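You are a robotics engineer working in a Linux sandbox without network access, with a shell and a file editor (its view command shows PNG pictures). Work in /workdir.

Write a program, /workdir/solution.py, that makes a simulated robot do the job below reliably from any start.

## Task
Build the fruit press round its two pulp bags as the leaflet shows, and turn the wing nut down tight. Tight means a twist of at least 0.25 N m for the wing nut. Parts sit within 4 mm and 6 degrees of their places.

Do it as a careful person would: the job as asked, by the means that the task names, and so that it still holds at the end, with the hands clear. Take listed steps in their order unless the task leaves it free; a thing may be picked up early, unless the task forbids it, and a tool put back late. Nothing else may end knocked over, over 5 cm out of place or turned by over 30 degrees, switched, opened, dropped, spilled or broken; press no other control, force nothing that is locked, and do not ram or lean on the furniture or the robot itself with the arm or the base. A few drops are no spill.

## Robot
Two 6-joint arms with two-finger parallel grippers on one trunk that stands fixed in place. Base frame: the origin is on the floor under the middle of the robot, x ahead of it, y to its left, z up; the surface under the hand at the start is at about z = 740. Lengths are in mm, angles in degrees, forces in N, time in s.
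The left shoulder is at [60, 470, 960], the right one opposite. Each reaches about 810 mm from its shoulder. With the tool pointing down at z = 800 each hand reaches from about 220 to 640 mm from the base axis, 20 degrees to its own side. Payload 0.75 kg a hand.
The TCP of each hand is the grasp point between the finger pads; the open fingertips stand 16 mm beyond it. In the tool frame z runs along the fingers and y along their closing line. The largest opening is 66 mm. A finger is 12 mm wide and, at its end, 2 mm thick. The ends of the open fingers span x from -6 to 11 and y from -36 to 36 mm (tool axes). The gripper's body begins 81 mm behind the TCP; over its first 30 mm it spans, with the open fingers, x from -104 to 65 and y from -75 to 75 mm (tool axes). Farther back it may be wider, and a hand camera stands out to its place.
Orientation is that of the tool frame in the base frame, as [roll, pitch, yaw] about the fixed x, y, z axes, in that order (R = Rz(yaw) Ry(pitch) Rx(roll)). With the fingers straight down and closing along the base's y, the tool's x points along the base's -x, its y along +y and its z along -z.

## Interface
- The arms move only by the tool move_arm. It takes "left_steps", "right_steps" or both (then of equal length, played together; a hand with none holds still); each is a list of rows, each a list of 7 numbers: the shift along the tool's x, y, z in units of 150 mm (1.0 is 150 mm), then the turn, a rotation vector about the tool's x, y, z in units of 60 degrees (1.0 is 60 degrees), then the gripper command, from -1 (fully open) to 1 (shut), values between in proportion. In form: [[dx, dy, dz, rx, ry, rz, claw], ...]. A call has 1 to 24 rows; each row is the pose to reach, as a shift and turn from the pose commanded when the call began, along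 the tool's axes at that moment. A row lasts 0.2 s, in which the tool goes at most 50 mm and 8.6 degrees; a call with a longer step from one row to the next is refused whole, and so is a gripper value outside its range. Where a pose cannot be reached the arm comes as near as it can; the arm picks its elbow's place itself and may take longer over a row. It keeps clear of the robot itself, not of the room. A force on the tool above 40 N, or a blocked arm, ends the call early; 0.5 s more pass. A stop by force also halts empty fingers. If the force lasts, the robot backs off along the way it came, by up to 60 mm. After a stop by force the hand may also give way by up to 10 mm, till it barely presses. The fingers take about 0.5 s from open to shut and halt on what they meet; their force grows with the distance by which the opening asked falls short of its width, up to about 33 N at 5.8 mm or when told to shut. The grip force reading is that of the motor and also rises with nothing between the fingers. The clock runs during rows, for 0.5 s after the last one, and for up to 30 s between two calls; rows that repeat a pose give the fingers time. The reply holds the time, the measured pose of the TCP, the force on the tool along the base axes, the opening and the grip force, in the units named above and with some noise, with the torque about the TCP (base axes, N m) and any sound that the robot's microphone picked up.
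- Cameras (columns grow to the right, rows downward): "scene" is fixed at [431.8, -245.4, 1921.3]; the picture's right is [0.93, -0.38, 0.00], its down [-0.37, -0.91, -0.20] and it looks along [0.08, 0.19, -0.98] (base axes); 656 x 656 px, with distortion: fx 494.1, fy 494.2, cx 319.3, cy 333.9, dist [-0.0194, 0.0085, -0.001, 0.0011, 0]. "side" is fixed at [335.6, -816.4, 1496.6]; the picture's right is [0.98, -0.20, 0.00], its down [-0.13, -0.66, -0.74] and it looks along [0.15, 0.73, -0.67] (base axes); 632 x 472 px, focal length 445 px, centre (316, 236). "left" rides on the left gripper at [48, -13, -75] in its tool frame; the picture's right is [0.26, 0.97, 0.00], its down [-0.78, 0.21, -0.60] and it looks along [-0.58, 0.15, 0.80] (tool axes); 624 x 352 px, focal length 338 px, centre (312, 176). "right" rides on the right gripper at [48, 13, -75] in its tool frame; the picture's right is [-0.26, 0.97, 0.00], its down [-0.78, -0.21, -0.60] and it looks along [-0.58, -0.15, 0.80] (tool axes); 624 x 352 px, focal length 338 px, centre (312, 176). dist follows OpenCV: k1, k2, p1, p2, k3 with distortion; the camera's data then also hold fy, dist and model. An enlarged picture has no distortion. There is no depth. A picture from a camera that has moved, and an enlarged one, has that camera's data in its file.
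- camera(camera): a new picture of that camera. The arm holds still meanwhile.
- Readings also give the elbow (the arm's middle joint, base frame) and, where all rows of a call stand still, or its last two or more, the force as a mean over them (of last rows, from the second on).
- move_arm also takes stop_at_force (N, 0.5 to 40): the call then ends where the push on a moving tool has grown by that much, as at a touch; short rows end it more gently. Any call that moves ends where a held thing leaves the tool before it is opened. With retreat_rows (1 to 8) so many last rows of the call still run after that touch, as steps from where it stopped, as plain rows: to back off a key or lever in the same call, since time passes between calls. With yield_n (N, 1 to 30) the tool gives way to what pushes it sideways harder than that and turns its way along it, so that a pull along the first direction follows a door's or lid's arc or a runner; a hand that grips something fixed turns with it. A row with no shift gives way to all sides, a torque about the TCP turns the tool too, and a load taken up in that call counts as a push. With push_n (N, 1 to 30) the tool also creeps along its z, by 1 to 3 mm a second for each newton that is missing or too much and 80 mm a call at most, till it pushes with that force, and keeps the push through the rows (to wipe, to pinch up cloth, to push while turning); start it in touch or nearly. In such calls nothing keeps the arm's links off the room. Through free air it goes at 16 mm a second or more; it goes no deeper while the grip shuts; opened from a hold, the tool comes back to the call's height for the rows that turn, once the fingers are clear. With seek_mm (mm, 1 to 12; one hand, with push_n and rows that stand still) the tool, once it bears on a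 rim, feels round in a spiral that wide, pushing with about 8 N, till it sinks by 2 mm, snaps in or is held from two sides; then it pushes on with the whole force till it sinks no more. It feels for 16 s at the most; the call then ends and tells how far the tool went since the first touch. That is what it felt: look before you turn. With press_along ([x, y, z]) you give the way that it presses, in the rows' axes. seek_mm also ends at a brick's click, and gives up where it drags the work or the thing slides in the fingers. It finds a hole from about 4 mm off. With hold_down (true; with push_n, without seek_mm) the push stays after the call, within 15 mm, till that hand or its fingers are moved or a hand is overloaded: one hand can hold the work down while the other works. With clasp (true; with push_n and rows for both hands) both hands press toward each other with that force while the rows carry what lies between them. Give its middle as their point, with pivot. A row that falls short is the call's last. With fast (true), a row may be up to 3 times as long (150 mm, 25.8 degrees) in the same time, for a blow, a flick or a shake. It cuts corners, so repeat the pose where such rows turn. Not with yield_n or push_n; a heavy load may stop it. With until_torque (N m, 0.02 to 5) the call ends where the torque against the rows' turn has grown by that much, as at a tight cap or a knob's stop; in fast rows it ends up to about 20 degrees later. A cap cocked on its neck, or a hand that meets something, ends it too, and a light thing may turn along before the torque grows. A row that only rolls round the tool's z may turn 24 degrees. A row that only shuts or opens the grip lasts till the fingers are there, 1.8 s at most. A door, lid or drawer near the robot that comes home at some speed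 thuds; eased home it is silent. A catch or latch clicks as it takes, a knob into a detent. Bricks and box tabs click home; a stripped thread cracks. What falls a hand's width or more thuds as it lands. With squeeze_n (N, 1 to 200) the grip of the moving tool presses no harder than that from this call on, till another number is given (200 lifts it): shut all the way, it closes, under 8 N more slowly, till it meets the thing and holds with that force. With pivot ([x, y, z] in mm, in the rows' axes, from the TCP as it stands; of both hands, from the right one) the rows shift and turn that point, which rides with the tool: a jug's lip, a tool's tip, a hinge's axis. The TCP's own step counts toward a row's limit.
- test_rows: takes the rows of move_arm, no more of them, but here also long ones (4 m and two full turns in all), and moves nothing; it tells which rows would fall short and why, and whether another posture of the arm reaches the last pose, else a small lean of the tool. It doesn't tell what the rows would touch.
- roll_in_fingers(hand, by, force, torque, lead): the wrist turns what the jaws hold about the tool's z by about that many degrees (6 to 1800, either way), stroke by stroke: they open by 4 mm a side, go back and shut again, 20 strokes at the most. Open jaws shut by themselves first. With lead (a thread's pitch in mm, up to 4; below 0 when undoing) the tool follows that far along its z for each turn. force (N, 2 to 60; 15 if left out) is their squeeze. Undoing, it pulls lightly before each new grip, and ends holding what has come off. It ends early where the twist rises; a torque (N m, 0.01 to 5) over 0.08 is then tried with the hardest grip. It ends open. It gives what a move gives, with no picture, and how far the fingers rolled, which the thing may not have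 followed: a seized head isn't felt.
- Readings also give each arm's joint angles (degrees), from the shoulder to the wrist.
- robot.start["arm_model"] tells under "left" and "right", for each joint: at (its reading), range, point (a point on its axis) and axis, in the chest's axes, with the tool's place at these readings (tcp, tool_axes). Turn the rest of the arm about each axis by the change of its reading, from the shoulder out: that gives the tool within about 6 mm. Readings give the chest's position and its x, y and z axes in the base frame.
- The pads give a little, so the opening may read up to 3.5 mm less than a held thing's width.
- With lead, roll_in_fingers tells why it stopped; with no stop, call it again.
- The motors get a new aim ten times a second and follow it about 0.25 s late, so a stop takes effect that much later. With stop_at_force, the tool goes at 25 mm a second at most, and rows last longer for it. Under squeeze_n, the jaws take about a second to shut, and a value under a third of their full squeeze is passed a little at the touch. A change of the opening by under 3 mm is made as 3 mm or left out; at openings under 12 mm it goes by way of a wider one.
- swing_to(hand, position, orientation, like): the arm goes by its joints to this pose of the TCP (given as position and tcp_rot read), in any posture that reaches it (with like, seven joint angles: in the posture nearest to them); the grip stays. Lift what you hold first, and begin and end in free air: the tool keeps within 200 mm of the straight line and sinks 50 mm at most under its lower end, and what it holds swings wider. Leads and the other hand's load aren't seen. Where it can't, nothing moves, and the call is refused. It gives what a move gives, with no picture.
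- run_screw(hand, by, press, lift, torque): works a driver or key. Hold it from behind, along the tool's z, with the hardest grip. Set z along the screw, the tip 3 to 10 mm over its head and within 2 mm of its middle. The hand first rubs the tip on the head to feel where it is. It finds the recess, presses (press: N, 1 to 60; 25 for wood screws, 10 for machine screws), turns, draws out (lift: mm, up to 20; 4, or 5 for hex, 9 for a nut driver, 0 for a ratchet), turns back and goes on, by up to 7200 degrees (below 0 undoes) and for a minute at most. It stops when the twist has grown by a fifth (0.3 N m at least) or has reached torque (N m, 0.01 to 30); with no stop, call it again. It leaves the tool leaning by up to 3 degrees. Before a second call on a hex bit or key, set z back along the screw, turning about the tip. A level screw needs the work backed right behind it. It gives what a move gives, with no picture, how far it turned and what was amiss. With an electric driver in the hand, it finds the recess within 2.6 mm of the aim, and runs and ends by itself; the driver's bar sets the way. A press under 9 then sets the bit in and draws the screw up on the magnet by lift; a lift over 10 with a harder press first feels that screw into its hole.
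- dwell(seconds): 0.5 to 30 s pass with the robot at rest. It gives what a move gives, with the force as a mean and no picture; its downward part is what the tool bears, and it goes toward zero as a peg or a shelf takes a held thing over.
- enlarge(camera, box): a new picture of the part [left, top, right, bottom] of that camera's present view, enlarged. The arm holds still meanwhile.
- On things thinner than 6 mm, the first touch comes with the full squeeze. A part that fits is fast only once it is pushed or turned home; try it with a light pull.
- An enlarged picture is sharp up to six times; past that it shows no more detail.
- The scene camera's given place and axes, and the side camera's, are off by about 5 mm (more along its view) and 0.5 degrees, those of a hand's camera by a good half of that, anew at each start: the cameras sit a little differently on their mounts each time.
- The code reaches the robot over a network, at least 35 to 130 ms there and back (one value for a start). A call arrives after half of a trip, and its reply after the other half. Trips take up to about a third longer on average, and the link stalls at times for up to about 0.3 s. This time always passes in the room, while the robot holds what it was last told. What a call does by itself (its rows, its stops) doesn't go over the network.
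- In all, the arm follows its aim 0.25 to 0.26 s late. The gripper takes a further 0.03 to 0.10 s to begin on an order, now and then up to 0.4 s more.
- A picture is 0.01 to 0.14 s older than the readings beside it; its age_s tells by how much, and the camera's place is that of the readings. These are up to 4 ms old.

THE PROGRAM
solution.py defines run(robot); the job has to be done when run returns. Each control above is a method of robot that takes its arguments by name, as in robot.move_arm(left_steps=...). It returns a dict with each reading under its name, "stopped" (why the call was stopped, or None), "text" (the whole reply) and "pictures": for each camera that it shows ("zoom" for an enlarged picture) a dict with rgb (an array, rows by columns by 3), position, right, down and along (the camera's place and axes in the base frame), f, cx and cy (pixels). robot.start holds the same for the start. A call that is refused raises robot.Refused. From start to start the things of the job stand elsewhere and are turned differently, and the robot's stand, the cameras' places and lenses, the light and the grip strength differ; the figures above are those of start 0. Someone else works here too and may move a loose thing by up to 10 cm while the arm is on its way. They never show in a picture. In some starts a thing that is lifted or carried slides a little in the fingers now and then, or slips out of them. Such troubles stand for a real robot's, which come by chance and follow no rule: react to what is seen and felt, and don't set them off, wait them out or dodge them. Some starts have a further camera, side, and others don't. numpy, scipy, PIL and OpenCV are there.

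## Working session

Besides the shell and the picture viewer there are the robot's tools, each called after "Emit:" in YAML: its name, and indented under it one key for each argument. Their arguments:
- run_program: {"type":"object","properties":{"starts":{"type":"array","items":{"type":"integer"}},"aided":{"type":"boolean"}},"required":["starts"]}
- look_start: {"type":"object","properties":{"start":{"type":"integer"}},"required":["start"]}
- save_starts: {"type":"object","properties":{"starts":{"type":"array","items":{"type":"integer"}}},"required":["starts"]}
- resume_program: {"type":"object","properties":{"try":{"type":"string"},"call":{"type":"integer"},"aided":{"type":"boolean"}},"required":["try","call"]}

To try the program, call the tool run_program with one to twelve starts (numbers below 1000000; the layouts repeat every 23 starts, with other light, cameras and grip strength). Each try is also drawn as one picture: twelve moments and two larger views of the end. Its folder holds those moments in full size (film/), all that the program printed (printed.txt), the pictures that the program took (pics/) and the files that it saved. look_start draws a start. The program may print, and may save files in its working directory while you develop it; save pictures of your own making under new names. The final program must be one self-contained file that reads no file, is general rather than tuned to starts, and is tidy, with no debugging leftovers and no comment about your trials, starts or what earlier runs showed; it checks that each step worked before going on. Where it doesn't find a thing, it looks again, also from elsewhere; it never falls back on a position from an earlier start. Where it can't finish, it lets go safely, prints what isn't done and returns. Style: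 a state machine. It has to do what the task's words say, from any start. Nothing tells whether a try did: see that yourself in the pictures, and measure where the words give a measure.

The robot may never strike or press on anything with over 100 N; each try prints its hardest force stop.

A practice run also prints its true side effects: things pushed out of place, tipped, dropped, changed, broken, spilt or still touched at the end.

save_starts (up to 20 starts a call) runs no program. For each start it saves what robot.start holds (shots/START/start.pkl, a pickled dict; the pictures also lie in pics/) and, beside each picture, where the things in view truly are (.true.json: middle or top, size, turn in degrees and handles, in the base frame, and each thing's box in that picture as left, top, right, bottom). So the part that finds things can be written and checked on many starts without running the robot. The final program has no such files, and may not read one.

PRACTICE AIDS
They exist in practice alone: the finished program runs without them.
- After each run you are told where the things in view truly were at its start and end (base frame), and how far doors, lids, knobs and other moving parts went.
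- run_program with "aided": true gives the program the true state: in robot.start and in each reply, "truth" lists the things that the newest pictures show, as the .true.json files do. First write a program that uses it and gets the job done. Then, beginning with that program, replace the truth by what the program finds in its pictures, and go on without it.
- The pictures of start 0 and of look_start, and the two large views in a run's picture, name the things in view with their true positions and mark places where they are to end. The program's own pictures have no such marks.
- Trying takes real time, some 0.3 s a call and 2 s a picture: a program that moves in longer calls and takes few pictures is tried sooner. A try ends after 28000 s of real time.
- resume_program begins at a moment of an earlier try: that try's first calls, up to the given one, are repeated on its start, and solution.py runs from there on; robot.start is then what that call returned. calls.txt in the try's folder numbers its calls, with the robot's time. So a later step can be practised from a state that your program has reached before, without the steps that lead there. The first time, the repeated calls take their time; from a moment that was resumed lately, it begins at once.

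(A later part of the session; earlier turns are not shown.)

```bash
cd /workdir && ls && wc -l src/*.py && cat src/40_arm_model.py src/45_arm.py
```

```text
build.sh
dev.py
devlog.py
devstarts.py
dv.py
exp1.py
exp2.py
exp3.py
exp4.py
exp5.py
exp6.py
exp_arm.py
exp_arm2.py
exp_ba.py
exp_ba2.py
exp_fit.py
fv.py
kin.py
lg
lib.py
mock.py
mock0.py
off.py
pics
py
rs.py
runs
shots
solution.py
src
st
start0
tmp
tools_mont.py
tools_sub.py
   296 src/10_geometry.py
    20 src/20_kit.py
   151 src/25_parts.py
   347 src/30_vision.py
   144 src/35_finder.py
   202 src/40_arm_model.py
   240 src/45_arm.py
   403 src/50_planner.py
   153 src/52_nudging.py
    19 src/55_leaflet.py
   188 src/60_cell.py
   331 src/70_skills.py
   136 src/75_nut.py
   218 src/80_machine.py
  2848 total


# ---------------------------------------------------------------- the arms' geometry

HANDS = ("left", "right")
SIDE = {"left": 1, "right": -1}
OTHER = {"left": "right", "right": "left"}
OFFSET, UPPER_ARM, FOREARM, HAND = 59.55, 300.0, 300.0, 199.75
LOWEST = np.array([-175, -103, 21, -177, -103, -177.0])
HIGHEST = np.array([175, 70, 177, 177, 125, 177.0])
PARKED = np.array([0, -60, 122, 0, 112, 0.0])
FULL_OPENING = 66.0
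TRUNK = Solids.union([Solids.box((-250, 212), (-620, 620), (700, 866)),
                      *(Solids.prism(circle(100, 8) + (60, y), 830, 1010) for y in (-470, 470))])


def links(hand, q):
    """The frames of the six joints and of the tool, in the robot's base frame."""
    side = SIDE[hand]
    T = shift((60, 470 * side, 960))
    frames = []
    for joint, (step, axis) in enumerate((((0, 0, 0), -side * Z), ((0, 0, 0), Y), ((OFFSET, 0, UPPER_ARM), Y),
                                          ((0, 0, 0), -side * X), ((FOREARM, 0, 0), Y), ((0, 0, 0), -side * X))):
        T = T @ pose(rot(np.multiply.outer(q[..., joint] - 90 * (joint == 2), axis)), step)
        frames.append(T)
    return frames + [T @ pose(rot(90 * Y), HAND * X)]


def forward(hand, q):
    return links(hand, q)[-1]


def axes(hand, frames):
    """The direction and a point of each joint's axis."""
    signs = (-SIDE[hand], 1, 1, -SIDE[hand], 1, -SIDE[hand])
    return (np.stack([s * T[..., :3, c] for T, s, c in zip(frames, signs, (2, 1, 1, 0, 1, 0))], -2),
            np.stack([T[..., :3, 3] for T in frames[:6]], -2))


def jacobian(hand, q):
    """Shift of the TCP and turn of the tool for one degree of each joint, along the base axes."""
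    frames = links(hand, q)
    axis, point = axes(hand, frames)
    lever = np.radians(np.cross(axis, frames[-1][..., None, :3, 3] - point))
    return np.concatenate([lever, axis], -1).swapaxes(-1, -2)


def gravity(hand, q, load=0.0):
    """The torque (N m) of the links' weight and of a load (kg) at the TCP about each joint."""
    frames = links(hand, q)
    axis, point = axes(hand, frames)
    torque = np.zeros(q.shape)
    for joint, mass, place in ((1, 0.79, (21, 0, 226)), (3, 0.73, (187, 0, 0)), (5, 0.96, (103, 0, 18)),
                               (5, load, (HAND, 0, 0))):
        lever = apply(frames[joint], np.array([place], float)) - point
        moment = lever[..., 0] * axis[..., 1] - lever[..., 1] * axis[..., 0]
        torque[..., :joint + 1] += 9.81e-3 * mass * moment[..., :joint + 1]
    return torque


def inverse(hand, T):
    """Both wrist postures (second last axis) for tool poses in the base frame; NaN beyond reach."""
    side = -SIDE[hand]
    wrist = T[..., :3, 3] - HAND * T[..., :3, 2] - (60, -470 * side, 960)
    span, upper = np.linalg.norm(wrist, axis=-1), np.hypot(OFFSET, UPPER_ARM)
    crook = np.arctan2(OFFSET, UPPER_ARM)
    waist = np.arctan2(wrist[..., 1], wrist[..., 0])
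    with np.errstate(invalid="ignore"):
        shoulder = (np.arccos(wrist[..., 2] / span) - crook
                    - np.arccos((upper ** 2 + span ** 2 - FOREARM ** 2) / (2 * upper * span)))
        elbow = np.pi + crook - np.arccos((upper ** 2 + FOREARM ** 2 - span ** 2) / (2 * upper * FOREARM))
    forearm = (rot(np.multiply.outer(np.degrees(waist), Z))
               @ rot(np.multiply.outer(np.degrees(shoulder + elbow) - 90, Y)))
    M = forearm.swapaxes(-1, -2) @ T[..., :3, :3] @ rot(-90 * Y)
    return np.degrees(np.stack([np.stack([
        side * waist, shoulder, elbow, side * np.arctan2(flip * M[..., 1, 0], -flip * M[..., 2, 0]),
        flip * np.arccos(np.clip(M[..., 0, 0], -1, 1)), side * np.arctan2(flip * M[..., 0, 1], flip * M[..., 0, 2]),
    ], -1) for flip in (1, -1)], -2))


def joints_near(hand, q, T):
    """The joint angles close to q that give the tool pose T (base frame)."""
    for _ in range(3):
        now, J = forward(hand, q), jacobian(hand, q)
        error = np.append(T[:3, 3] - now[:3, 3], twist(T @ inv(now))[3:])
        q = q + np.linalg.solve(J.T @ J + 0.002 * np.eye(6), J.T @ error)
    return q


class Calibration:
    """Where an arm truly is for its joint readings, learnt from the poses that its camera finds.

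    The unknowns are the pose of the arm's base, an offset of each joint, how far the joints
    bend under weight, and the camera's seat on the hand.
    """
    SIGMAS = np.array([11, 11, 4, 0.5, 0.5, 0.9, 0.6, 0.6, 0.8, 3.5, 2.2, 4.5, 0.02, 0.03, 0.1, 0.1,
                       3, 3, 3, 0.35, 0.35, 0.35])
    SCATTER = spread([0.35] * 3 + [0.08] * 3)

    def __init__(self, hand, mount):
        self.hand, self.base, self.given_mount = hand, np.eye(4), mount
        self.values = np.zeros(len(self.SIGMAS))
        self.covariance = spread(self.SIGMAS)
        self.sightings = []

    def placement(self, values):
        shoulder = shift((60, 470 * SIDE[self.hand], 960))
        return self.base @ shoulder @ motion(values[..., :6]) @ inv(shoulder)

    def bend(self, q, values):
        softness = np.zeros(values.shape[:-1] + (6,))
        softness[..., 1:5] = values[..., 12:16]
        return values[..., 6:12] + softness * (gravity(self.hand, q) - [0, 7, 4, 0, 0, 0])

    @property
    def mount(self):
        return self.given_mount @ motion(self.values[16:])

    def frames(self, q):
        placement = self.placement(self.values)
        return [placement @ T for T in links(self.hand, q + self.bend(q, self.values))]

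    def tool(self, q):
        return self.frames(q)[-1]

    def joints(self, T):
        """The readings (two wrist postures) at which the tool has the world pose T; NaN where it cannot."""
        q = inverse(self.hand, inv(self.placement(self.values)) @ T)
        q = (q - self.bend(q, self.values) + 180) % 360 - 180
        return np.where(((q > LOWEST) & (q < HIGHEST)).all(-1, keepdims=True), q, np.nan)

    def camera(self, q):
        """The camera's poses at the readings q, and how they change with each unknown."""
        values = self.values + 1e-3 * np.vstack([np.zeros(len(self.values)), np.eye(len(self.values))])[:, None]
        T = (self.placement(values) @ forward(self.hand, q + self.bend(q, values))
             @ self.given_mount @ motion(values[..., 16:]))
        return T[0], twist(inv(T[0]) @ T[1:]).transpose(1, 2, 0) / 1e-3

    def expect(self, q):
        """The camera's pose at the readings q, with its covariance."""
        T, J = self.camera(q[None])
        return T[0], J[0] @ self.covariance @ J[0].T + self.SCATTER

    def learn(self, q, T, information):
        weight = information @ np.linalg.inv(np.eye(6) + self.SCATTER @ information)
        self.sightings = self.sightings[:10] + self.sightings[10:][-40:] + [(q, T, weight)]
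        readings, found, weights = map(np.array, zip(*self.sightings))
        prior = np.linalg.inv(spread(self.SIGMAS))
        for step in range(3):
            T, J = self.camera(readings)
            error = twist(inv(T) @ found)[..., None]
            misfit = error.swapaxes(1, 2) @ weights @ error
            weighted = J.swapaxes(1, 2) @ weights / (1 + misfit * (step > 0) / 20)
            self.covariance = np.linalg.inv((weighted @ J).sum(0) + prior)
            self.values = self.values + self.covariance @ ((weighted @ error).sum(0)[:, 0] - prior @ self.values)


# ---------------------------------------------------------------- the hands' shape

# The outline of a finger: for each z, from and to which x it goes and its outer face beyond the pad's.
FINGER = np.array([(16, 0.5, 10.5, 2), (0, -6, 11.5, 9), (-35, -19, 17, 23), (-62, -27, 28, 26), (-78, -20, 22, 26)])
FINGER_SLANT = 0.085
PAD = np.array([5.5, 0, 11])


def finger_points(zs, across):
    """Points on the inner and outer face of the finger on the +y side, with the jaws shut."""
    low, high, outer = (np.interp(-zs, -FINGER[:, 0], FINGER[:, i]) for i in (1, 2, 3))
    return np.array([(x, y, z) for z, a, b, o in zip(zs, low, high, outer)
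                     for x in np.linspace(a, b, across) for y in (FINGER_SLANT * (16 - z), o)])


FINGER_SOLID = Solids.union(Solids.hull(finger_points(FINGER[i:i + 2, 0], 2)) for i in range(len(FINGER) - 1))
HAND_SOLID = Solids.union([Solids.box((-33, 30), (-75, 75), (-106, -78)), Solids.box((-104, -33), (-22, 22), (-130, -85)),
                           Solids.box((-36, 30), (-38, 38), (-215, -106)), Solids.box((25, 65), (-25, 25), (-92, -69))])
FOREARM_SOLID = Solids.box((0, FOREARM + 20), (-32, 32), (-32, 32))
UPPER_ARM_SOLID = Solids.box((-40, 80), (-45, 45), (-60, UPPER_ARM + 30))


def finger_solids(opening):
    finger = FINGER_SOLID.at(shift(opening / 2 * Y))
    return finger + finger.at(np.diag([1.0, -1, 1, 1]))


def fill_hand():
    """Balls that fill a gripper with a margin: x, y, z, radius and the side of the jaw that they ride on."""
    dots = np.vstack([finger_points(np.array([16, 10, 3, -5.0]), 2), finger_points(np.array([-14, -24, -34.0]), 3),
                      finger_points(np.array([-46, -58, -70.0]), 4)])
    balls = [(x, side * y, z, 0.5 + 0.05 * (16 - z), side) for x, y, z in dots for side in (1, -1)]
    balls += [(x, y, -92, 21, 0) for x in (-17, 14) for y in np.linspace(-63, 63, 7)]
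    balls += [(x, y, z, 22, 0) for x, z in ((-89, -99), (-92, -117), (-70, -107)) for y in (-9, 9)]
    balls += [(53, y, -80, 18, 0) for y in (-13, 13)]
    return np.array(balls + [(-45, 0, -116, 22, 0), (-5, 0, -120, 33, 0), (0, 0, -155, 47, 0), (0, 0, -195, 41, 0)])


HAND_BALLS = fill_hand()
FOREARM_BALLS = np.array([(x, 0, 0, 38) for x in range(0, 281, 40)], float)


def hand_points(tools, opening):
    """The middles of a gripper's balls, for tool poses and openings."""
    return apply(tools, HAND_BALLS[:, :3] + np.multiply.outer(opening / 2, np.outer(HAND_BALLS[:, 4], Y)))


# ---------------------------------------------------------------- driving an arm

def read_pose(reply, hand):
    return pose(Rotation.from_euler("xyz", reply[f"{hand}_tcp_rot"], degrees=True).as_matrix(), reply[f"{hand}_position"])


class Slack:
    """How far the soft joints come to rest from their aim: they sag under weight and stick within a band.

    A Kalman filter for each joint follows an offset and the width of that band.
    """
    SAG = np.array([0, 0.135, 0.11, 0.2, 0.1, 0.2])
    SOFTNESS = np.degrees(1 / np.array([65, 120, 150, 20, 60, 15]))
    NOISE = np.array([0.07, 0.14, 0.22, 0.14, 0.2, 0.25])
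    DRIFT = np.array([0.0003, 0.002, 0.002, 0.001, 0.001, 0.001])

    def __init__(self, hand):
        self.hand, self.weight = hand, 0.0
        self.state = np.column_stack([np.zeros(6), [0.12, 0.85, 0.35, 0.33, 0.33, 0.2]])
        self.covariance = np.array([spread([sigma, sigma]) for sigma in self.NOISE])

    def carry(self, weight):
        self.covariance[:, 0, 0] += (self.SOFTNESS * [0, 2, 1, 0.3, 0.5, 0.1] * (weight - self.weight)) ** 2
        self.weight = weight

    def ways(self, change):
        return np.clip(change / self.NOISE, -1, 1)

    def lag(self, q, change):
        """Reading minus aim, at the end of a change of the joints."""
        own = gravity(self.hand, q)
        sag = self.SAG * own + self.SOFTNESS * (gravity(self.hand, q, self.weight) - own)
        return sag + self.state[:, 0] - self.state[:, 1] * self.ways(change)

    def strain(self, q, force):
        """How far beyond the readings q the joints have to aim to exert a force (base frame)."""
        return self.SOFTNESS * np.degrees((force[..., None, :] @ jacobian(self.hand, q)[..., :3, :])[..., 0, :]) / 1000

    def learn(self, aim, q, change, travel):
        self.covariance[:, 0, 0] += np.minimum(self.DRIFT * travel, self.NOISE) ** 2 + (0.25 * self.NOISE) ** 2
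        row = np.column_stack([np.ones(6), -self.ways(change)])
        gain = (self.covariance @ row[..., None])[..., 0]
        variance = (gain * row).sum(1) + self.NOISE ** 2
        moved = np.abs(change) > self.NOISE
        self.state += gain * (moved * (q - aim - self.lag(q, change)) / variance)[:, None]
        self.covariance -= gain[:, :, None] * gain[:, None] * (moved / variance)[:, None, None]


class Arm:
    """One arm with its gripper and camera. What it holds is load, a Part whose pose is in the tool frame."""

    def __init__(self, robot, hand):
        self.robot, self.hand = robot, hand
        self.aim = read_pose(robot.start, hand)
        self.calibration = Calibration(hand, inv(self.aim) @ camera_pose(robot.start["pictures"][hand]))
        self.slack, self.claw, self.load, self.width, self.push = Slack(hand), -1.0, None, 0.0, 0 * Z
        self.sample = View.of(robot.start["pictures"][hand], np.eye(4))
        self.read(robot.start)

    def read(self, reply):
        rough = np.delete(reply[f"{self.hand}_joint angles"], 2)
        self.q = joints_near(self.hand, rough, read_pose(reply, self.hand))
        self.opening = reply[f"{self.hand}_opening"]

    @property
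    def tool(self):
        return self.calibration.tool(self.q)

    @property
    def shoulder(self):
        return self.calibration.frames(self.q)[0][:3, 3]

    @property
    def parked(self):
        return np.abs(joints_near(self.hand, self.q, self.aim) - PARKED).max() < 5

    @property
    def held(self):
        """The load where it is in the world."""
        return Part(self.load.kind, self.tool @ self.load.pose)

    def hold(self, load):
        self.load = load
        self.slack.carry(load.kind.weight if load else 0.0)

    def solids(self, q=None, opening=None):
        """The arm's bodies, without its load."""
        frames = self.calibration.frames(self.q if q is None else q)
        hand = finger_solids(self.opening if opening is None else opening) + HAND_SOLID
        return hand.at(frames[6]) + FOREARM_SOLID.at(frames[2]) + UPPER_ARM_SOLID.at(frames[1])

    def room(self, q, obstacles, most=30.0):
        """How far the hand, its load and the forearm are from the obstacles at the readings q."""
        frames = self.calibration.frames(q)
        points = [hand_points(frames[6], self.opening), apply(frames[2], FOREARM_BALLS[:, :3])]
        radii = [HAND_BALLS[:, 3], FOREARM_BALLS[:, 3]]
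        if self.load:
            points.append(apply(frames[6] @ self.load.pose, self.load.kind.dots))
            radii.append(np.zeros(len(self.load.kind.dots)))
        return obstacles.gap(np.concatenate(points, -2), np.concatenate(radii), most).min(-1)

    def joints(self, T, near):
        """The readings for a tool pose, in the wrist posture of the readings near."""
        both = self.calibration.joints(T)
        apart = np.nan_to_num(np.abs(both - near).max(-1), nan=np.inf)
        if apart.min() > 90:
            raise OutOfReach(f"a pose is out of the {self.hand} arm's reach")
        return both[apart.argmin()]

    def follow(self, tools, near):
        """The readings for a row of tool poses, beginning near the readings given."""
        return list(itertools.accumulate(tools, lambda q, T: self.joints(T, q), initial=near))[1:]

    def swing(self, *stops):
        """Goes through the readings stops by the joints."""
        aims = [joints_near(self.hand, self.q, self.aim)]
        for before, q in zip([self.q, *stops], stops):
            aim, last = q - self.slack.lag(q, q - before), aims[-1]
            if last[4] * aim[4] < 0:
                parts = (last[4] - np.sign(last[4]) * np.array([14, -14])) / (last[4] - aim[4])
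                near, far = last + np.outer(parts.clip(0, 1), aim - last)
                self.play(forward(self.hand, np.vstack([aims, self.leg(last, near)])[1:]))
                self.pass_straight_wrist(near, far)
                aims = [far]
            aims += [*self.leg(aims[-1], aim), aim]
        self.play(forward(self.hand, np.array(aims[1:])))
        if (np.abs(self.q - stops[-1]) > [25, 12, 12, 12, 12, 25]).any():
            raise Trouble(f"the {self.hand} arm did not get where it was sent")

    def leg(self, start, end):
        """Joint angles from start to end, in steps that a row can make."""
        way = forward(self.hand, np.linspace(start, end, 41))
        steps = np.linalg.norm(twist(inv(way[:-1]) @ way[1:]).reshape(-1, 2, 3), axis=2)
        return np.linspace(start, end, int(max((40 * steps / [46, 8]).max(), np.abs(end - start).max() / 12)) + 2)[1:]

    def pass_straight_wrist(self, start, end):
        """Bends the wrist over to its other side, which tool poses alone do not make sure of."""
        T = forward(self.hand, end)
        try:
            reply = self.robot.swing_to(hand=self.hand, position=T[:3, 3].tolist(), like=np.insert(end, 2, 0).tolist(),
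                                        orientation=Rotation.from_matrix(T[:3, :3]).as_euler("xyz", degrees=True).tolist())
        except self.robot.Refused:
            self.play(forward(self.hand, self.leg(start, end)))
        else:
            self.conclude(reply, T)

    def conclude(self, reply, aim):
        """Takes in the reply to a move; after a stop the arm aims at where it is."""
        self.read(reply)
        self.aim = forward(self.hand, self.q) if reply["stopped"] else aim
        if reply["stopped"]:
            raise Stopped(f"the {self.hand} arm stopped: {reply['stopped']}")

    def play(self, aims, **options):
        """Sends the tool through aims (base frame), one for each row."""
        rows = int(max(np.linalg.norm(twist(inv(self.aim) @ aims[0]).reshape(2, 3), axis=1) / [48, 8.3])) + 1
        aims = np.vstack([between(self.aim, aims[0], np.arange(1, rows + 1) / rows), aims[1:]])
        for some in np.split(aims, range(24, len(aims), 24)):
            steps = np.c_[twist(inv(self.aim) @ some) / [150, 150, 150, 60, 60, 60], np.full(len(some), self.claw)]
            self.conclude(self.robot.move_arm(**{f"{self.hand}_steps": steps.tolist()}, **options), some[-1])

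    def glide(self, *tools, pace=14.0, spin=4.0, free=True, forces=None, **options):
        """Moves the tool on straight lines through world poses, by up to pace mm and spin degrees a row.
        Free: it touches nothing. forces: what it is to exert at each of the poses."""
        path, changes, pushes, here = [self.q], [], [self.push], self.tool
        for T, force in zip(tools, np.broadcast_to(0.0 if forces is None else forces, (len(tools), 3))):
            step, first = twist(inv(here) @ T), len(path) - 1
            count = int((np.linalg.norm([step[:3], step[3:], force - pushes[-1]], axis=1) / [pace, spin, 2.5]).max()) + 1
            pushes += list(np.linspace(pushes[-1], force, count + 1)[1:])
            for stop in between(here, T, np.arange(1, count + 1) / count):
                path.append(self.joints(stop, path[-1]))
                changes.append(path[-1] - path[max(first, len(path) - 1 - int(20 / pace + 1))])
            here = T
        q = np.array(path[1:])
        aims = q - self.slack.lag(q, np.array(changes)) + self.slack.strain(q, pushes[1:] @ self.calibration.base[:3, :3])
        self.push = 0 * Z
        self.play(forward(self.hand, np.vstack([aims, aims[-1]])), **options)
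        self.push = pushes[-1]
        if free and forces is None:
            self.slack.learn(aims[-1], self.q, changes[-1], np.abs(path[-1] - path[0]).sum())

    def miss(self, T, point):
        """Where a point (tool frame) is, from where it would be with the tool at T."""
        return (self.tool - T)[:3] @ np.append(point, 1)

    def settle(self, T, point, tolerance, tries=4, height=0.4):
        """Aims at T again until a point (tool frame) is near enough; height tells how much its height counts."""
        for _ in range(tries):
            if np.linalg.norm(self.miss(T, point) * [1, 1, height]) < tolerance:
                break
            self.glide(T)

    def lower(self, T, point):
        """Lowers the tool to T, pushing a little where it stays high; tells whether a point (tool frame) got there."""
        push = 0.0
        for _ in range(3):
            self.glide(shift(-push * Z) @ T, pace=7, free=False)
            miss = self.miss(T, point)
            if not 2.5 < miss[2] < 9:
                break
            push += min(miss[2], 5)
        return miss[2] < 3.5 and np.hypot(*miss[:2]) < 7

    def set_jaws(self, opening):
        claw, aims = float(np.clip(1 - 2 * opening / FULL_OPENING, -1, 1)), np.array([self.aim] * 2)
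        if claw != self.claw or abs(opening - self.opening) > 3:
            self.claw = claw
            try:
                self.play(aims, squeeze_n=200)
            except Stopped:
                self.play(aims)

    def sight(self, tool, opening, part, cover):
        """How many stretches of a part's edges the camera would see with the tool at a pose."""
        self.sample.T, self.sample.cover = tool @ self.calibration.mount, finger_solids(opening).grown(2).at(tool)
        return self.sample.shown(part.edges, cover + part.core).sum()

    def picture(self, cover=Solids()):
        """A view from the hand's camera, placed by the calibration."""
        picture = self.robot.camera(camera=self.hand)["pictures"][self.hand]
        self.q = joints_near(self.hand, self.q, camera_pose(picture) @ inv(self.calibration.given_mount))
        view = View.of(picture, np.eye(4))
        view.q, view.opening, view.others = self.q, self.opening, cover
        return self.place(view)

    def place(self, view):
        """Gives one of this arm's views the pose that the calibration expects."""
        view.T, view.doubt = self.calibration.expect(view.q)
        view.cover = finger_solids(view.opening).grown(2).at(self.calibration.tool(view.q)) + view.others
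        return view

    def calibrate(self, view, built, cover=Solids()):
        """Learns from the fixed things in one of this arm's views; tells whether it showed them clearly."""
        fit = locate_camera(self.place(view), built, cover)
        if fit:
            self.calibration.learn(view.q, view.T, fit.information)
            view.cover = finger_solids(view.opening).grown(2).at(view.T @ inv(self.calibration.mount)) + view.others
        return fit is not None
```

```bash
cd /workdir && cat src/50_planner.py
```

```text
# ---------------------------------------------------------------- planning moves

# How far each finger stands off a part before taking it from the bench or the other hand, and after letting it go.
STAND_OFF, RECEIVING, LET_GO = 5.0, 8.0, 2.5
# What it costs if the other hand, or the same one, has to take a part anew.
PASSING, RETAKING = 5.0, 11.0
LIFT = np.array([0, -1.0, 0, 0, 0, 0])


def comfort(q):
    """Zero for an easy posture, less near a straight elbow or wrist or a joint's end, -inf for none."""
    elbow, wrist = q[..., 2], np.abs(q[..., 4])
    spare = np.minimum(q - LOWEST, HIGHEST - q).min(-1)
    strain = np.maximum(45 - elbow, 0) / 7 + np.maximum(30 - wrist, 0) / 5 + np.maximum(15 - spare, 0) / 5
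    return np.where((spare > 5) & (wrist > 12), -strain, -np.inf)


def postures(arm, tools):
    """The joint angles along short tool paths (path, stop) in both wrist postures, and each path's comfort."""
    q = arm.calibration.joints(tools)
    return q, np.where((np.abs(np.diff(q, axis=1)) > 50).any((1, 3)), -np.inf, comfort(q).min(1))


def hand_room(tools, openings, obstacles, most=5.0):
    """How far a gripper is from the obstacles; its fingertips may brush the ground."""
    points = hand_points(tools, openings)
    ground = GROUND.gap(points, HAND_BALLS[:, 3], most).min(-1)
    return np.minimum(obstacles.gap(points, HAND_BALLS[:, 3], most).min(-1), 4 + 2 * ground)


def appraise(arm, tools, openings, obstacles):
    """A score for each short tool path (path, stop), with the joint angles at its first stop."""
    q, ease = postures(arm, tools)
    ease = ease - 0.002 * np.abs(np.nan_to_num(q[:, 0] - arm.q)).max(-1)
    openings, room = np.broadcast_to(openings, tools.shape[:2]), np.where(np.isfinite(ease).any(1), 5.0, 0.0)
    for stop in range(tools.shape[1]):
        live = room > 0
        room[live] = np.minimum(room[live], hand_room(tools[live, stop], openings[live, stop], obstacles))
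    return np.where(room > 0, ease.max(1) + room, -np.inf), q[np.arange(len(q)), 0, ease.argmax(1)]


def ranked(scores, most):
    """The indices of the best finite scores."""
    order = np.argsort(-scores)[:most]
    return order[np.isfinite(scores[order])]


class Way:
    """A way out of a tight spot: two shifts from it, and the joint angles at the spot and after each shift."""

    def __init__(self, shifts, q, score):
        self.shifts, self.q, self.score = shifts, q, score

    def outward(self, tool):
        return shift(self.shifts) @ tool


def way_out(arm, tool, q, opening, obstacles, liked, load=None, fit=lambda shifts: True):
    """The roomiest Way from a tool pose whose shifts are fit, in one of the liked directions if they are free;
    None if there is none."""
    posture, obstacles = int(q[4] < 0), obstacles + GROUND
    points, radii = hand_points(tool, opening), HAND_BALLS[:, 3]
    if load:
        points = np.vstack([points, apply(tool @ load.pose, load.kind.dots)])
        radii = np.append(radii, np.zeros(len(load.kind.dots)))
    sunk = np.minimum(obstacles.gap(points, radii, 0), 0)
    first_choice = [[35 * way, 70 * way] for way in unit(liked)]
    others = [[50 * way, 115 * way] for way in unit([*liked, *(AROUND[::2] + 3 * Z)])]
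    others += [[35 * way, 70 * way] for way in unit([*(AROUND + 0.3 * Z), *(AROUND + 1.3 * Z)])]
    others += [[far * way + 2 * Z, (far + 10) * way + 56 * Z] for far in (28, 65) for way in AROUND]
    for shifts in (np.array(first_choice), np.array(others)):
        first, last = shifts[:, :1], shifts[:, 1:]
        stops = np.hstack([first * [[0.15], [0.4], [0.7], [1]], first + (last - first) * [[0.3], [0.65], [1]]])
        angles, ease = postures(arm, shift(np.hstack([0 * first, stops])) @ tool)
        live = np.nonzero(np.isfinite(ease[:, posture]))[0]
        for stop in (1, 3):
            live = live[(obstacles.gap(points + stops[live, stop, None], radii, 0) - sunk).min(-1) > -1]
        gaps = (obstacles.gap(points + stops[live][:, :, None], radii, 25) - sunk).min(-1)
        wanted = 1 + 0.3 * np.linalg.norm(stops[live], axis=2)
        scores = 4 * (np.minimum(gaps / wanted, 1).mean(1) - 1) + 0.3 * ease[live, posture] - 0.2 * live / len(shifts)
        for i in ranked(np.where((gaps.min(1) > -1) & (gaps[:, -1] > 12), scores, -np.inf), 10):
            if fit(shifts[live[i]]):
                return Way(shifts[live[i]], angles[live[i], [0, 4, 7], posture], scores[i])
    return None


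def passable(arm, corners, obstacles):
    """Whether the arm stays clear between postures; near the ends it may be as close as it is there."""
    q = np.vstack([np.linspace(a, b, int(np.abs(b - a).max() / 3) + 2) for a, b in zip(corners, corners[1:])])
    room = arm.room(q, obstacles)
    along = np.append(0, np.cumsum(np.abs(np.diff(q, axis=0)) @ [8, 8, 6, 2, 3, 1]))
    needed = [end - 2 + 0.08 * np.maximum(far - 150, 0) for end, far in ((room[0], along), (room[-1], along[-1] - along))]
    return (room >= np.minimum(26, np.minimum(*needed))).all() and ((q > LOWEST) & (q < HIGHEST)).all()


def clearings(arm, q, obstacles):
    """Postures near q, with more room, that the arm reaches without coming closer to anything."""
    steps = np.random.default_rng(0).normal(size=(90, 6)) * [7, 6, 9, 9, 9, 9] + 9 * LIFT
    room = arm.room(q + steps[:, None] * np.linspace(0, 1, 6)[:, None], obstacles, 60)
    return q + steps[ranked(np.where(room.min(1) > np.minimum(room[:, 0] - 2, 26), room.mean(1), -np.inf), 4)]


def route(arm, goal, obstacles):
    """Postures through which the arm can swing to the readings goal; None if none are found."""
    start, middle, random = arm.q, (arm.q + goal) / 2, np.random.default_rng(0)

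    def detours():
        yield []
        yield from ([q + up * LIFT] for up in (8, 16, 28) for q in (start, goal, middle))
        yield from ([start + a * LIFT, goal + b * LIFT] for a, b in ((8, 8), (16, 16), (6, 20), (20, 6), (28, 28)))
        ends = list(itertools.product(clearings(arm, start, obstacles), clearings(arm, goal, obstacles)))
        yield from ends
        for scatter in (0, 1, 1, 1):
            yield from ([a, middle + 25 * LIFT + scatter * random.normal(size=6) * [18, 12, 18, 25, 25, 25], b] for a, b in ends)

    return next(([*vias, goal] for vias in detours()
                 if all(abs(q[4]) > 12 for q in vias) and passable(arm, [start, *vias, goal], obstacles)), None)


def viewpoint(arm, eyes, target, worth, obstacles, upright=0.0):
    """The readings for the best place of the arm's camera to look at a target. worth rates the eyes;
    upright is the merit of a picture in which tall things show between the fingers."""
    along = unit(target - eyes)
    right = unit(np.cross(along, Z + 0.01 * X))
    cameras = pose(np.stack([right, np.cross(along, right), along], -1), eyes)
    rolls = np.arange(0, 360, 20)
    q = arm.calibration.joints(cameras[:, None] @ turn(Z, rolls) @ inv(arm.calibration.mount))
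    scores = comfort(q) - 0.01 * np.abs(np.nan_to_num(q - arm.q)).max(-1) - 2 * (q[..., 2] < 36)
    scores += upright * np.abs(heading(rolls)[:, :1])
    for eye, usable in enumerate(np.isfinite(scores).any((1, 2))):
        scores[eye] += worth(eyes[eye]) if usable else 0
    best = q.reshape(-1, 6)[ranked(scores.ravel(), 400)]
    for some in np.array_split(best, 10):
        for q in some[arm.room(some, obstacles + GROUND) > 24]:
            return q
    return None


# ---------------------------------------------------------------- planning grasps

class Grasps:
    """The tool's poses in a part's frame that take hold of it: poses[twin, grasp], with widths and merits."""

    def __init__(self, kind):
        def frame(axis, middle):
            across = unit(np.cross(axis, np.roll(axis, 1)))
            return pose(np.column_stack([across, axis, np.cross(across, axis)]), middle)

        rows = [(frame(axis, middle) @ turn(Y, lean) @ turn(Z, flip) @ shift(-PAD - shallow * Z), width, merit - shallow / 2)
                for axis, middle, width, merit in kind.pinches
                for lean in range(0, 360, kind.lean) for flip in (0, 180) for shallow in (0, 3)]
        poses, widths, merits = map(np.array, zip(*rows))
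        key = np.einsum("tgij,ij->tg", kind.twins[:, None] @ poses, np.sqrt(np.arange(2, 18)).reshape(4, 4)).min(0)
        keep = np.isin(np.arange(len(key)), np.unique(key.round(4), return_index=True)[1])
        keep &= kind.solids.gap(hand_points(poses, widths + 2 * STAND_OFF), HAND_BALLS[:, 3], 1).min(1) > 0
        keep &= kind.solids.distance(hand_points(poses, widths), 1).min(1) > -1.5
        self.poses, self.widths, self.merits = kind.twins[:, None] @ poses[keep], widths[keep], merits[keep]

    @staticmethod
    @functools.cache
    def of(kind):
        return Grasps(kind)


class Job:
    """A place for a part: any of some goals. entry: how high above it the part is still free. drops: the
    heights above it at which the part may be let go, with their merits. play: how far off it may be aimed."""

    def __init__(self, kind, goals, entry, drops, play):
        self.kind, self.goals, self.entry, self.drops, self.play = kind, goals.reshape(-1, 4, 4), entry, drops, play

    def at(self, T):
        return Job(self.kind, T @ self.goals, self.entry, self.drops, self.play)

    @property
    def middle(self):
        return self.goals[0, :3, 3]

    @property
    def poised(self):
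        return self.entry + 4

    def appraise(self, arm, tools, widths, drop, obstacles):
        """Scores and joint angles for the tool poses that hold the part at a goal, letting go at the height drop."""
        heights = [drop, self.poised, (drop + self.poised) / 2][:2 + (self.poised - drop > 40)]
        openings = np.reshape(widths, (-1, 1)) + 2 * LET_GO * (np.arange(len(heights)) == 0)
        return appraise(arm, shift(np.outer(heights, Z)) @ tools[:, None], openings, obstacles)

    def values(self, arm, obstacles):
        """How good each of the kind's grasps is for this job."""
        grasps = Grasps.of(self.kind)
        tools = (self.goals[:, None, None] @ grasps.poses).reshape(-1, 4, 4)
        widths, values = np.resize(grasps.widths, len(tools)), np.full(len(tools), -np.inf)
        for drop, merit in self.drops:
            left = values < merit + 3
            values[left] = np.maximum(values[left], self.appraise(arm, tools[left], widths[left], drop, obstacles)[0] + merit)
        return values.reshape(-1, len(grasps.widths)).max(0) + grasps.merits


class Taking:
    """How an arm takes a part: the tool in the part's frame as it comes (approach) and once the jaws have
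    squared the part (grasp), the opening before and the width after, and the way in. taker is the arm
    that is to take the part anew before it goes into the press, if any."""

    def __init__(self, arm, part, approach, grasp, opening, width, q, score, taker=None):
        self.arm, self.part, self.approach, self.grasp = arm, part, approach, grasp
        self.opening, self.width, self.q, self.score, self.taker = opening, width, q, score, taker
        self.way = None

    @property
    def tool(self):
        return self.part.pose @ self.approach

    def find_way(self, obstacles):
        """Plans a way in on which the hand's camera has the part in view."""
        def in_view(shifts):
            return min(self.arm.sight(tool, self.opening, self.part, obstacles) for tool in shift(shifts) @ self.tool) >= 10

        self.way = way_out(self.arm, self.tool, self.q, self.opening, obstacles + self.part.solids, backward(self.tool),
                           fit=in_view)
        return self.way is not None


class Putting:
    """How an arm sets a part down: the goal, the height of letting go, and the ways in and out."""

    def __init__(self, goal, drop, way_in, way_back, score):
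        self.goal, self.drop, self.way_in, self.way_back, self.score = goal, drop, way_in, way_back, score


def pointing(azimuths, pitch, flip):
    """Tool orientations that point inward from some azimuths, pitched down, with the closing line level."""
    return turn(Z, azimuths) @ turn(Y, -90 - pitch) @ turn(Z, flip)


def backward(tool):
    """The directions in which open fingers best come and go; the first keeps the work in the camera's view."""
    return [0.35 * tool[:3, 0] - tool[:3, 2], -tool[:3, 2], Z]


def plan_putting(arm, load, width, job, obstacles):
    """The best Putting for a load as it is held; None if there is none."""
    goals, options = (job.goals[:, None] @ load.kind.twins).reshape(-1, 4, 4), []
    for drop, merit in job.drops:
        scores, q = job.appraise(arm, goals @ inv(load.pose), width, drop, obstacles)
        options += [(scores[i] + merit, goals[i], drop, q[i]) for i in ranked(scores, 3)]
    for score, goal, drop, q in sorted(options, key=lambda option: -option[0])[:5]:
        low, high = shift([drop * Z, job.poised * Z]) @ goal @ inv(load.pose)
        way_in = way_out(arm, high, q, width, obstacles, [Z], load)
        way_back = way_in and way_out(arm, low, q, width + 2 * LET_GO, obstacles + load.kind.solids.at(goal), backward(low))
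        if way_back:
            return Putting(goal, drop, way_in, way_back, score + way_in.score)
    return None


def laying(arm, kind, rest, obstacles):
    """A Job that lays a part on any free spot of the mat, as in the pose rest."""
    spots = np.array(list(itertools.product(range(-170, 70, 45), SIDE[arm.hand] * np.arange(150, 400, 45), [0])))
    goals = (shift(spots)[:, None] @ turn(Z, np.arange(0, 360, 30)) @ rest).reshape(-1, 4, 4)
    points = apply(goals, kind.outline)
    room = np.where(GROUND.distance(points * [1, 1, 0] + (MAT - 1) * Z, 1).max(1) < 0, obstacles.distance(points).min(1), 0)
    return Job(kind, goals[np.argsort(-room)[:max(12, min(120, (room > 25).sum()))]], 8, [(0, 0), (4, -2), (8, -6)], 3.0)


def plan_passing(giver, load, width, taker, values, obstacles):
    """Where a giver holds its load for the taker (readings), and the taker's Taking; None if there is no way."""
    grasps = Grasps.of(load.kind)
    twin, index = np.nonzero(np.broadcast_to(values > values.max() - 6, grasps.poses.shape[:2]))
    tools, openings = load.pose @ grasps.poses[twin, index], grasps.widths[index] + 2 * RECEIVING
    hand, room = finger_solids(width + 2 * STAND_OFF) + HAND_SOLID, np.full(len(tools), 8.0)
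    for back, away in ((0, 0), (25, 0), (0, 25), (60, 0), (0, 60)):
        live = room > 2
        points = hand_points(shift(away * Z) @ tools[live] @ shift(-back * Z), openings[live])
        room[live] = np.minimum(room[live], hand.gap(points, HAND_BALLS[:, 3], 8).min(1))
    worth = np.where(room > 2, values[index] + 0.6 * room - 2 * tools[:, 2, 2], -np.inf)

    spots = apply(giver.calibration.base, np.array(list(itertools.product((330, 380), (-70, 0, 70), (920, 1000)))))
    turns = (turn(Z, -SIDE[giver.hand] * np.arange(-20, 141, 20))[:, None, None]
             @ turn(Y, np.arange(60, 181, 20))[:, None] @ turn(Z, np.arange(0, 360, 30))).reshape(-1, 4, 4)
    holds = shift(np.resize(spots, (len(turns) + 1, 3))[np.random.default_rng(0).permutation(len(turns))]) @ turns
    holds = holds @ shift(-load.middle)
    q_giver, ease = postures(giver, holds[:, None] @ shift([0 * Z, -60 * Z]))
    ease = ease - 0.006 * np.abs(np.nan_to_num(q_giver[:, 0] - giver.q)).max(-1)
    good = ranked(ease.max(1), len(holds))
    good = good[(hand_room(holds[good], width, obstacles, 25) > 24)
                & (obstacles.distance(apply(holds[good] @ load.pose, load.kind.outline), 30).min(1) > 25)]
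    holds, q_giver, ease = holds[good], q_giver[good, 0, ease[good].argmax(1)], ease[good].max(1)

    for i in ranked(worth, 40)[::4]:
        scores, q_taker = appraise(taker, holds[:, None] @ tools[i] @ shift([0 * Z, -60 * Z]), openings[i], obstacles.grown(15))
        scores = scores + ease - 0.002 * holds[:, 2, 3]
        for k in ranked(scores, 3):
            grasp = grasps.poses[twin[i], index[i]]
            taking = Taking(taker, Part(load.kind, holds[k] @ load.pose), grasp, grasp, openings[i],
                            grasps.widths[index[i]], q_taker[k], values[index[i]])
            if taking.find_way(obstacles + giver.solids(q_giver[k], width)):
                return q_giver[k], taking
    return None


def plan_lending(giver, load, width, taker, values, obstacles):
    """A passing after which the giver can take the part back with a grasp of good value; None if there is none."""
    passing = plan_passing(giver, load, width, taker, Grasps.of(load.kind).merits, obstacles)
    lent = passing and Part(load.kind, inv(passing[1].grasp))
    return passing if passing and plan_passing(taker, lent, passing[1].width, giver, values, obstacles) else None


def plan_showing(arm, obstacles):
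    """Two tool poses in free air in which the scene camera sees a load from the side, and the readings at the first."""
    spots = np.array(list(itertools.product((330, 380), SIDE[arm.hand] * np.array([20, 120]), (1040, 1090))))
    turns = turn(Z, -SIDE[arm.hand] * np.arange(0, 91, 30))[:, None, None] @ turn(Y, 100) @ turn(
        Z, np.array([(90, 40), (90, 140), (-90, -40), (-90, -140)]))
    paths = (arm.calibration.base @ shift(spots)[:, None, None, None] @ turns).reshape(-1, 2, 4, 4)
    scores, q = appraise(arm, paths, arm.opening, obstacles)
    scores = scores + obstacles.distance(paths[:, 0, :3, 3], 130) / 10
    if not np.isfinite(scores.max()):
        raise Trouble(f"the {arm.hand} arm has no room to show what it holds")
    return paths[scores.argmax()], q[scores.argmax()]


def fallen(part):
    """Whether a part is a bag that lies on its flat or its round side, where it is too wide for the jaws."""
    return part.kind is BAG and abs(part.pose[2, 2]) < 0.4 and abs(part.pose[2, 0]) > 0.75


def pinned(part, obstacles):
    """Whether something lies on a part or stands over it."""
    points = apply(part.pose, part.kind.dots)
    sunk = np.minimum(obstacles.distance(points, 0), 0)
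    return (obstacles.distance(points + 9 * Z, 0) - sunk).min() < -2


def pick_options(arm, part, obstacles, yaw, lean, stand_off):
    """For each grasp of a part, the best way to come at it: score, tool pose, twin, opening and joint angles.

    The hand comes turned about the vertical by yaw, and leaning toward its shoulder by lean.
    """
    grasps, skew = Grasps.of(part.kind), np.hypot(yaw, lean)
    tools = part.pose @ grasps.poses
    if skew:
        outward = part.middle - arm.shoulder
        pinches = tools @ shift(PAD)
        pinches[..., :3, :3] = rot(lean * unit(np.cross(outward, Z))) @ rot(yaw * Z) @ pinches[..., :3, :3]
        tools, obstacles = pinches @ shift(-PAD), obstacles + part.solids
    openings = np.minimum(grasps.widths + 2 * stand_off + 0.5 * skew, FULL_OPENING)
    scores, q = appraise(arm, tools.reshape(-1, 1, 4, 4) @ shift([0 * Z, -25 * Z]),
                         np.tile(openings, len(tools))[:, None], obstacles)
    scores = scores.reshape(tools.shape[:2])
    best = scores.argmax(0), np.arange(len(openings))
    return (scores[best] - 0.12 * abs(yaw) - 0.2 * abs(lean), tools[best], grasps.poses[best],
            openings, q.reshape(tools.shape[:2] + (6,))[best])


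SQUARE = [(0, 0, STAND_OFF)]
ASKEW = [(0, 0, 3)] + [(yaw, lean, 3) for yaw in (0, -13, 13, -26, 26) for lean in (0, 12, 24, -12, -24) if yaw or lean]


def likeness(tools, others):
    """How many of the other tool poses are much like each of the tools."""
    return sum((np.linalg.norm(tools[..., :3, 3] - T[:3, 3], axis=-1) < 20) & (np.abs(tools[..., :3, 1] @ T[:3, 1]) > 0.9)
               & (tools[..., :3, 2] @ T[:3, 2] > 0.95) for T in others)


def plan_picking(arms, parts, job, values, surroundings, failures, styles):
    """The best Taking of one of the parts that lets the job be done, if need be by way of the other hand
    or by taking the part anew with the same one.

    values[arm] rates the grasps for the job; surroundings(part) gives the obstacles without that part;
    failures are tool poses that did not work. Parts beside the press go first, while they can be got at.
    """
    grasps, options, best = Grasps.of(job.kind), [], max(value.max() for value in values.values())
    for part, (arm, other), style in itertools.product(parts, (arms, arms[::-1]), styles):
        if np.linalg.norm(part.middle - arm.shoulder) > 830 or fallen(part):
            continue
        obstacles = surroundings(part)
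        scores, tools, squared, openings, q = pick_options(arm, part, obstacles, *style)
        beside = np.hypot(*part.middle[:2]) < 200 and part.middle[0] > -60
        scores = scores + 12 * min(part.quality, 0.62) - 10 * pinned(part, obstacles) - 7 * likeness(tools, failures) + 6 * beside
        for taker, total in ((None, scores + values[arm]),
                             (other, scores + grasps.merits + values[other].max() - PASSING),
                             (arm, scores + grasps.merits + best - RETAKING)):
            options += [Taking(arm, part, inv(part.pose) @ tools[i], squared[i], openings[i], grasps.widths[i], q[i],
                               total[i], taker) for i in ranked(total, 18)[::3]]
    for taking in sorted(options, key=lambda taking: -taking.score)[:40]:
        arm, taker, obstacles = taking.arm, taking.taker, surroundings(taking.part)
        load = Part(job.kind, inv(taking.grasp))
        then = laying(arm, job.kind, job.kind.rests[0], obstacles) if taker is arm else job
        if (taking.find_way(obstacles)
                and way_out(arm, taking.tool, taking.q, taking.width, obstacles, [Z], Part(job.kind, inv(taking.approach)))
                and (plan_passing(arm, load, taking.width, taker, values[taker], obstacles) if taker not in (None, arm)
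                     else plan_putting(arm, load, taking.width, then, obstacles))):
            return taking
    return None


def plan_taking(*task):
    """A square Taking if there is a good one, else the better of that and a skewed one."""
    square = plan_picking(*task, SQUARE)
    if square and square.score > 3:
        return square
    return max(filter(None, (square, plan_picking(*task, ASKEW))), key=lambda taking: taking.score, default=None)
```

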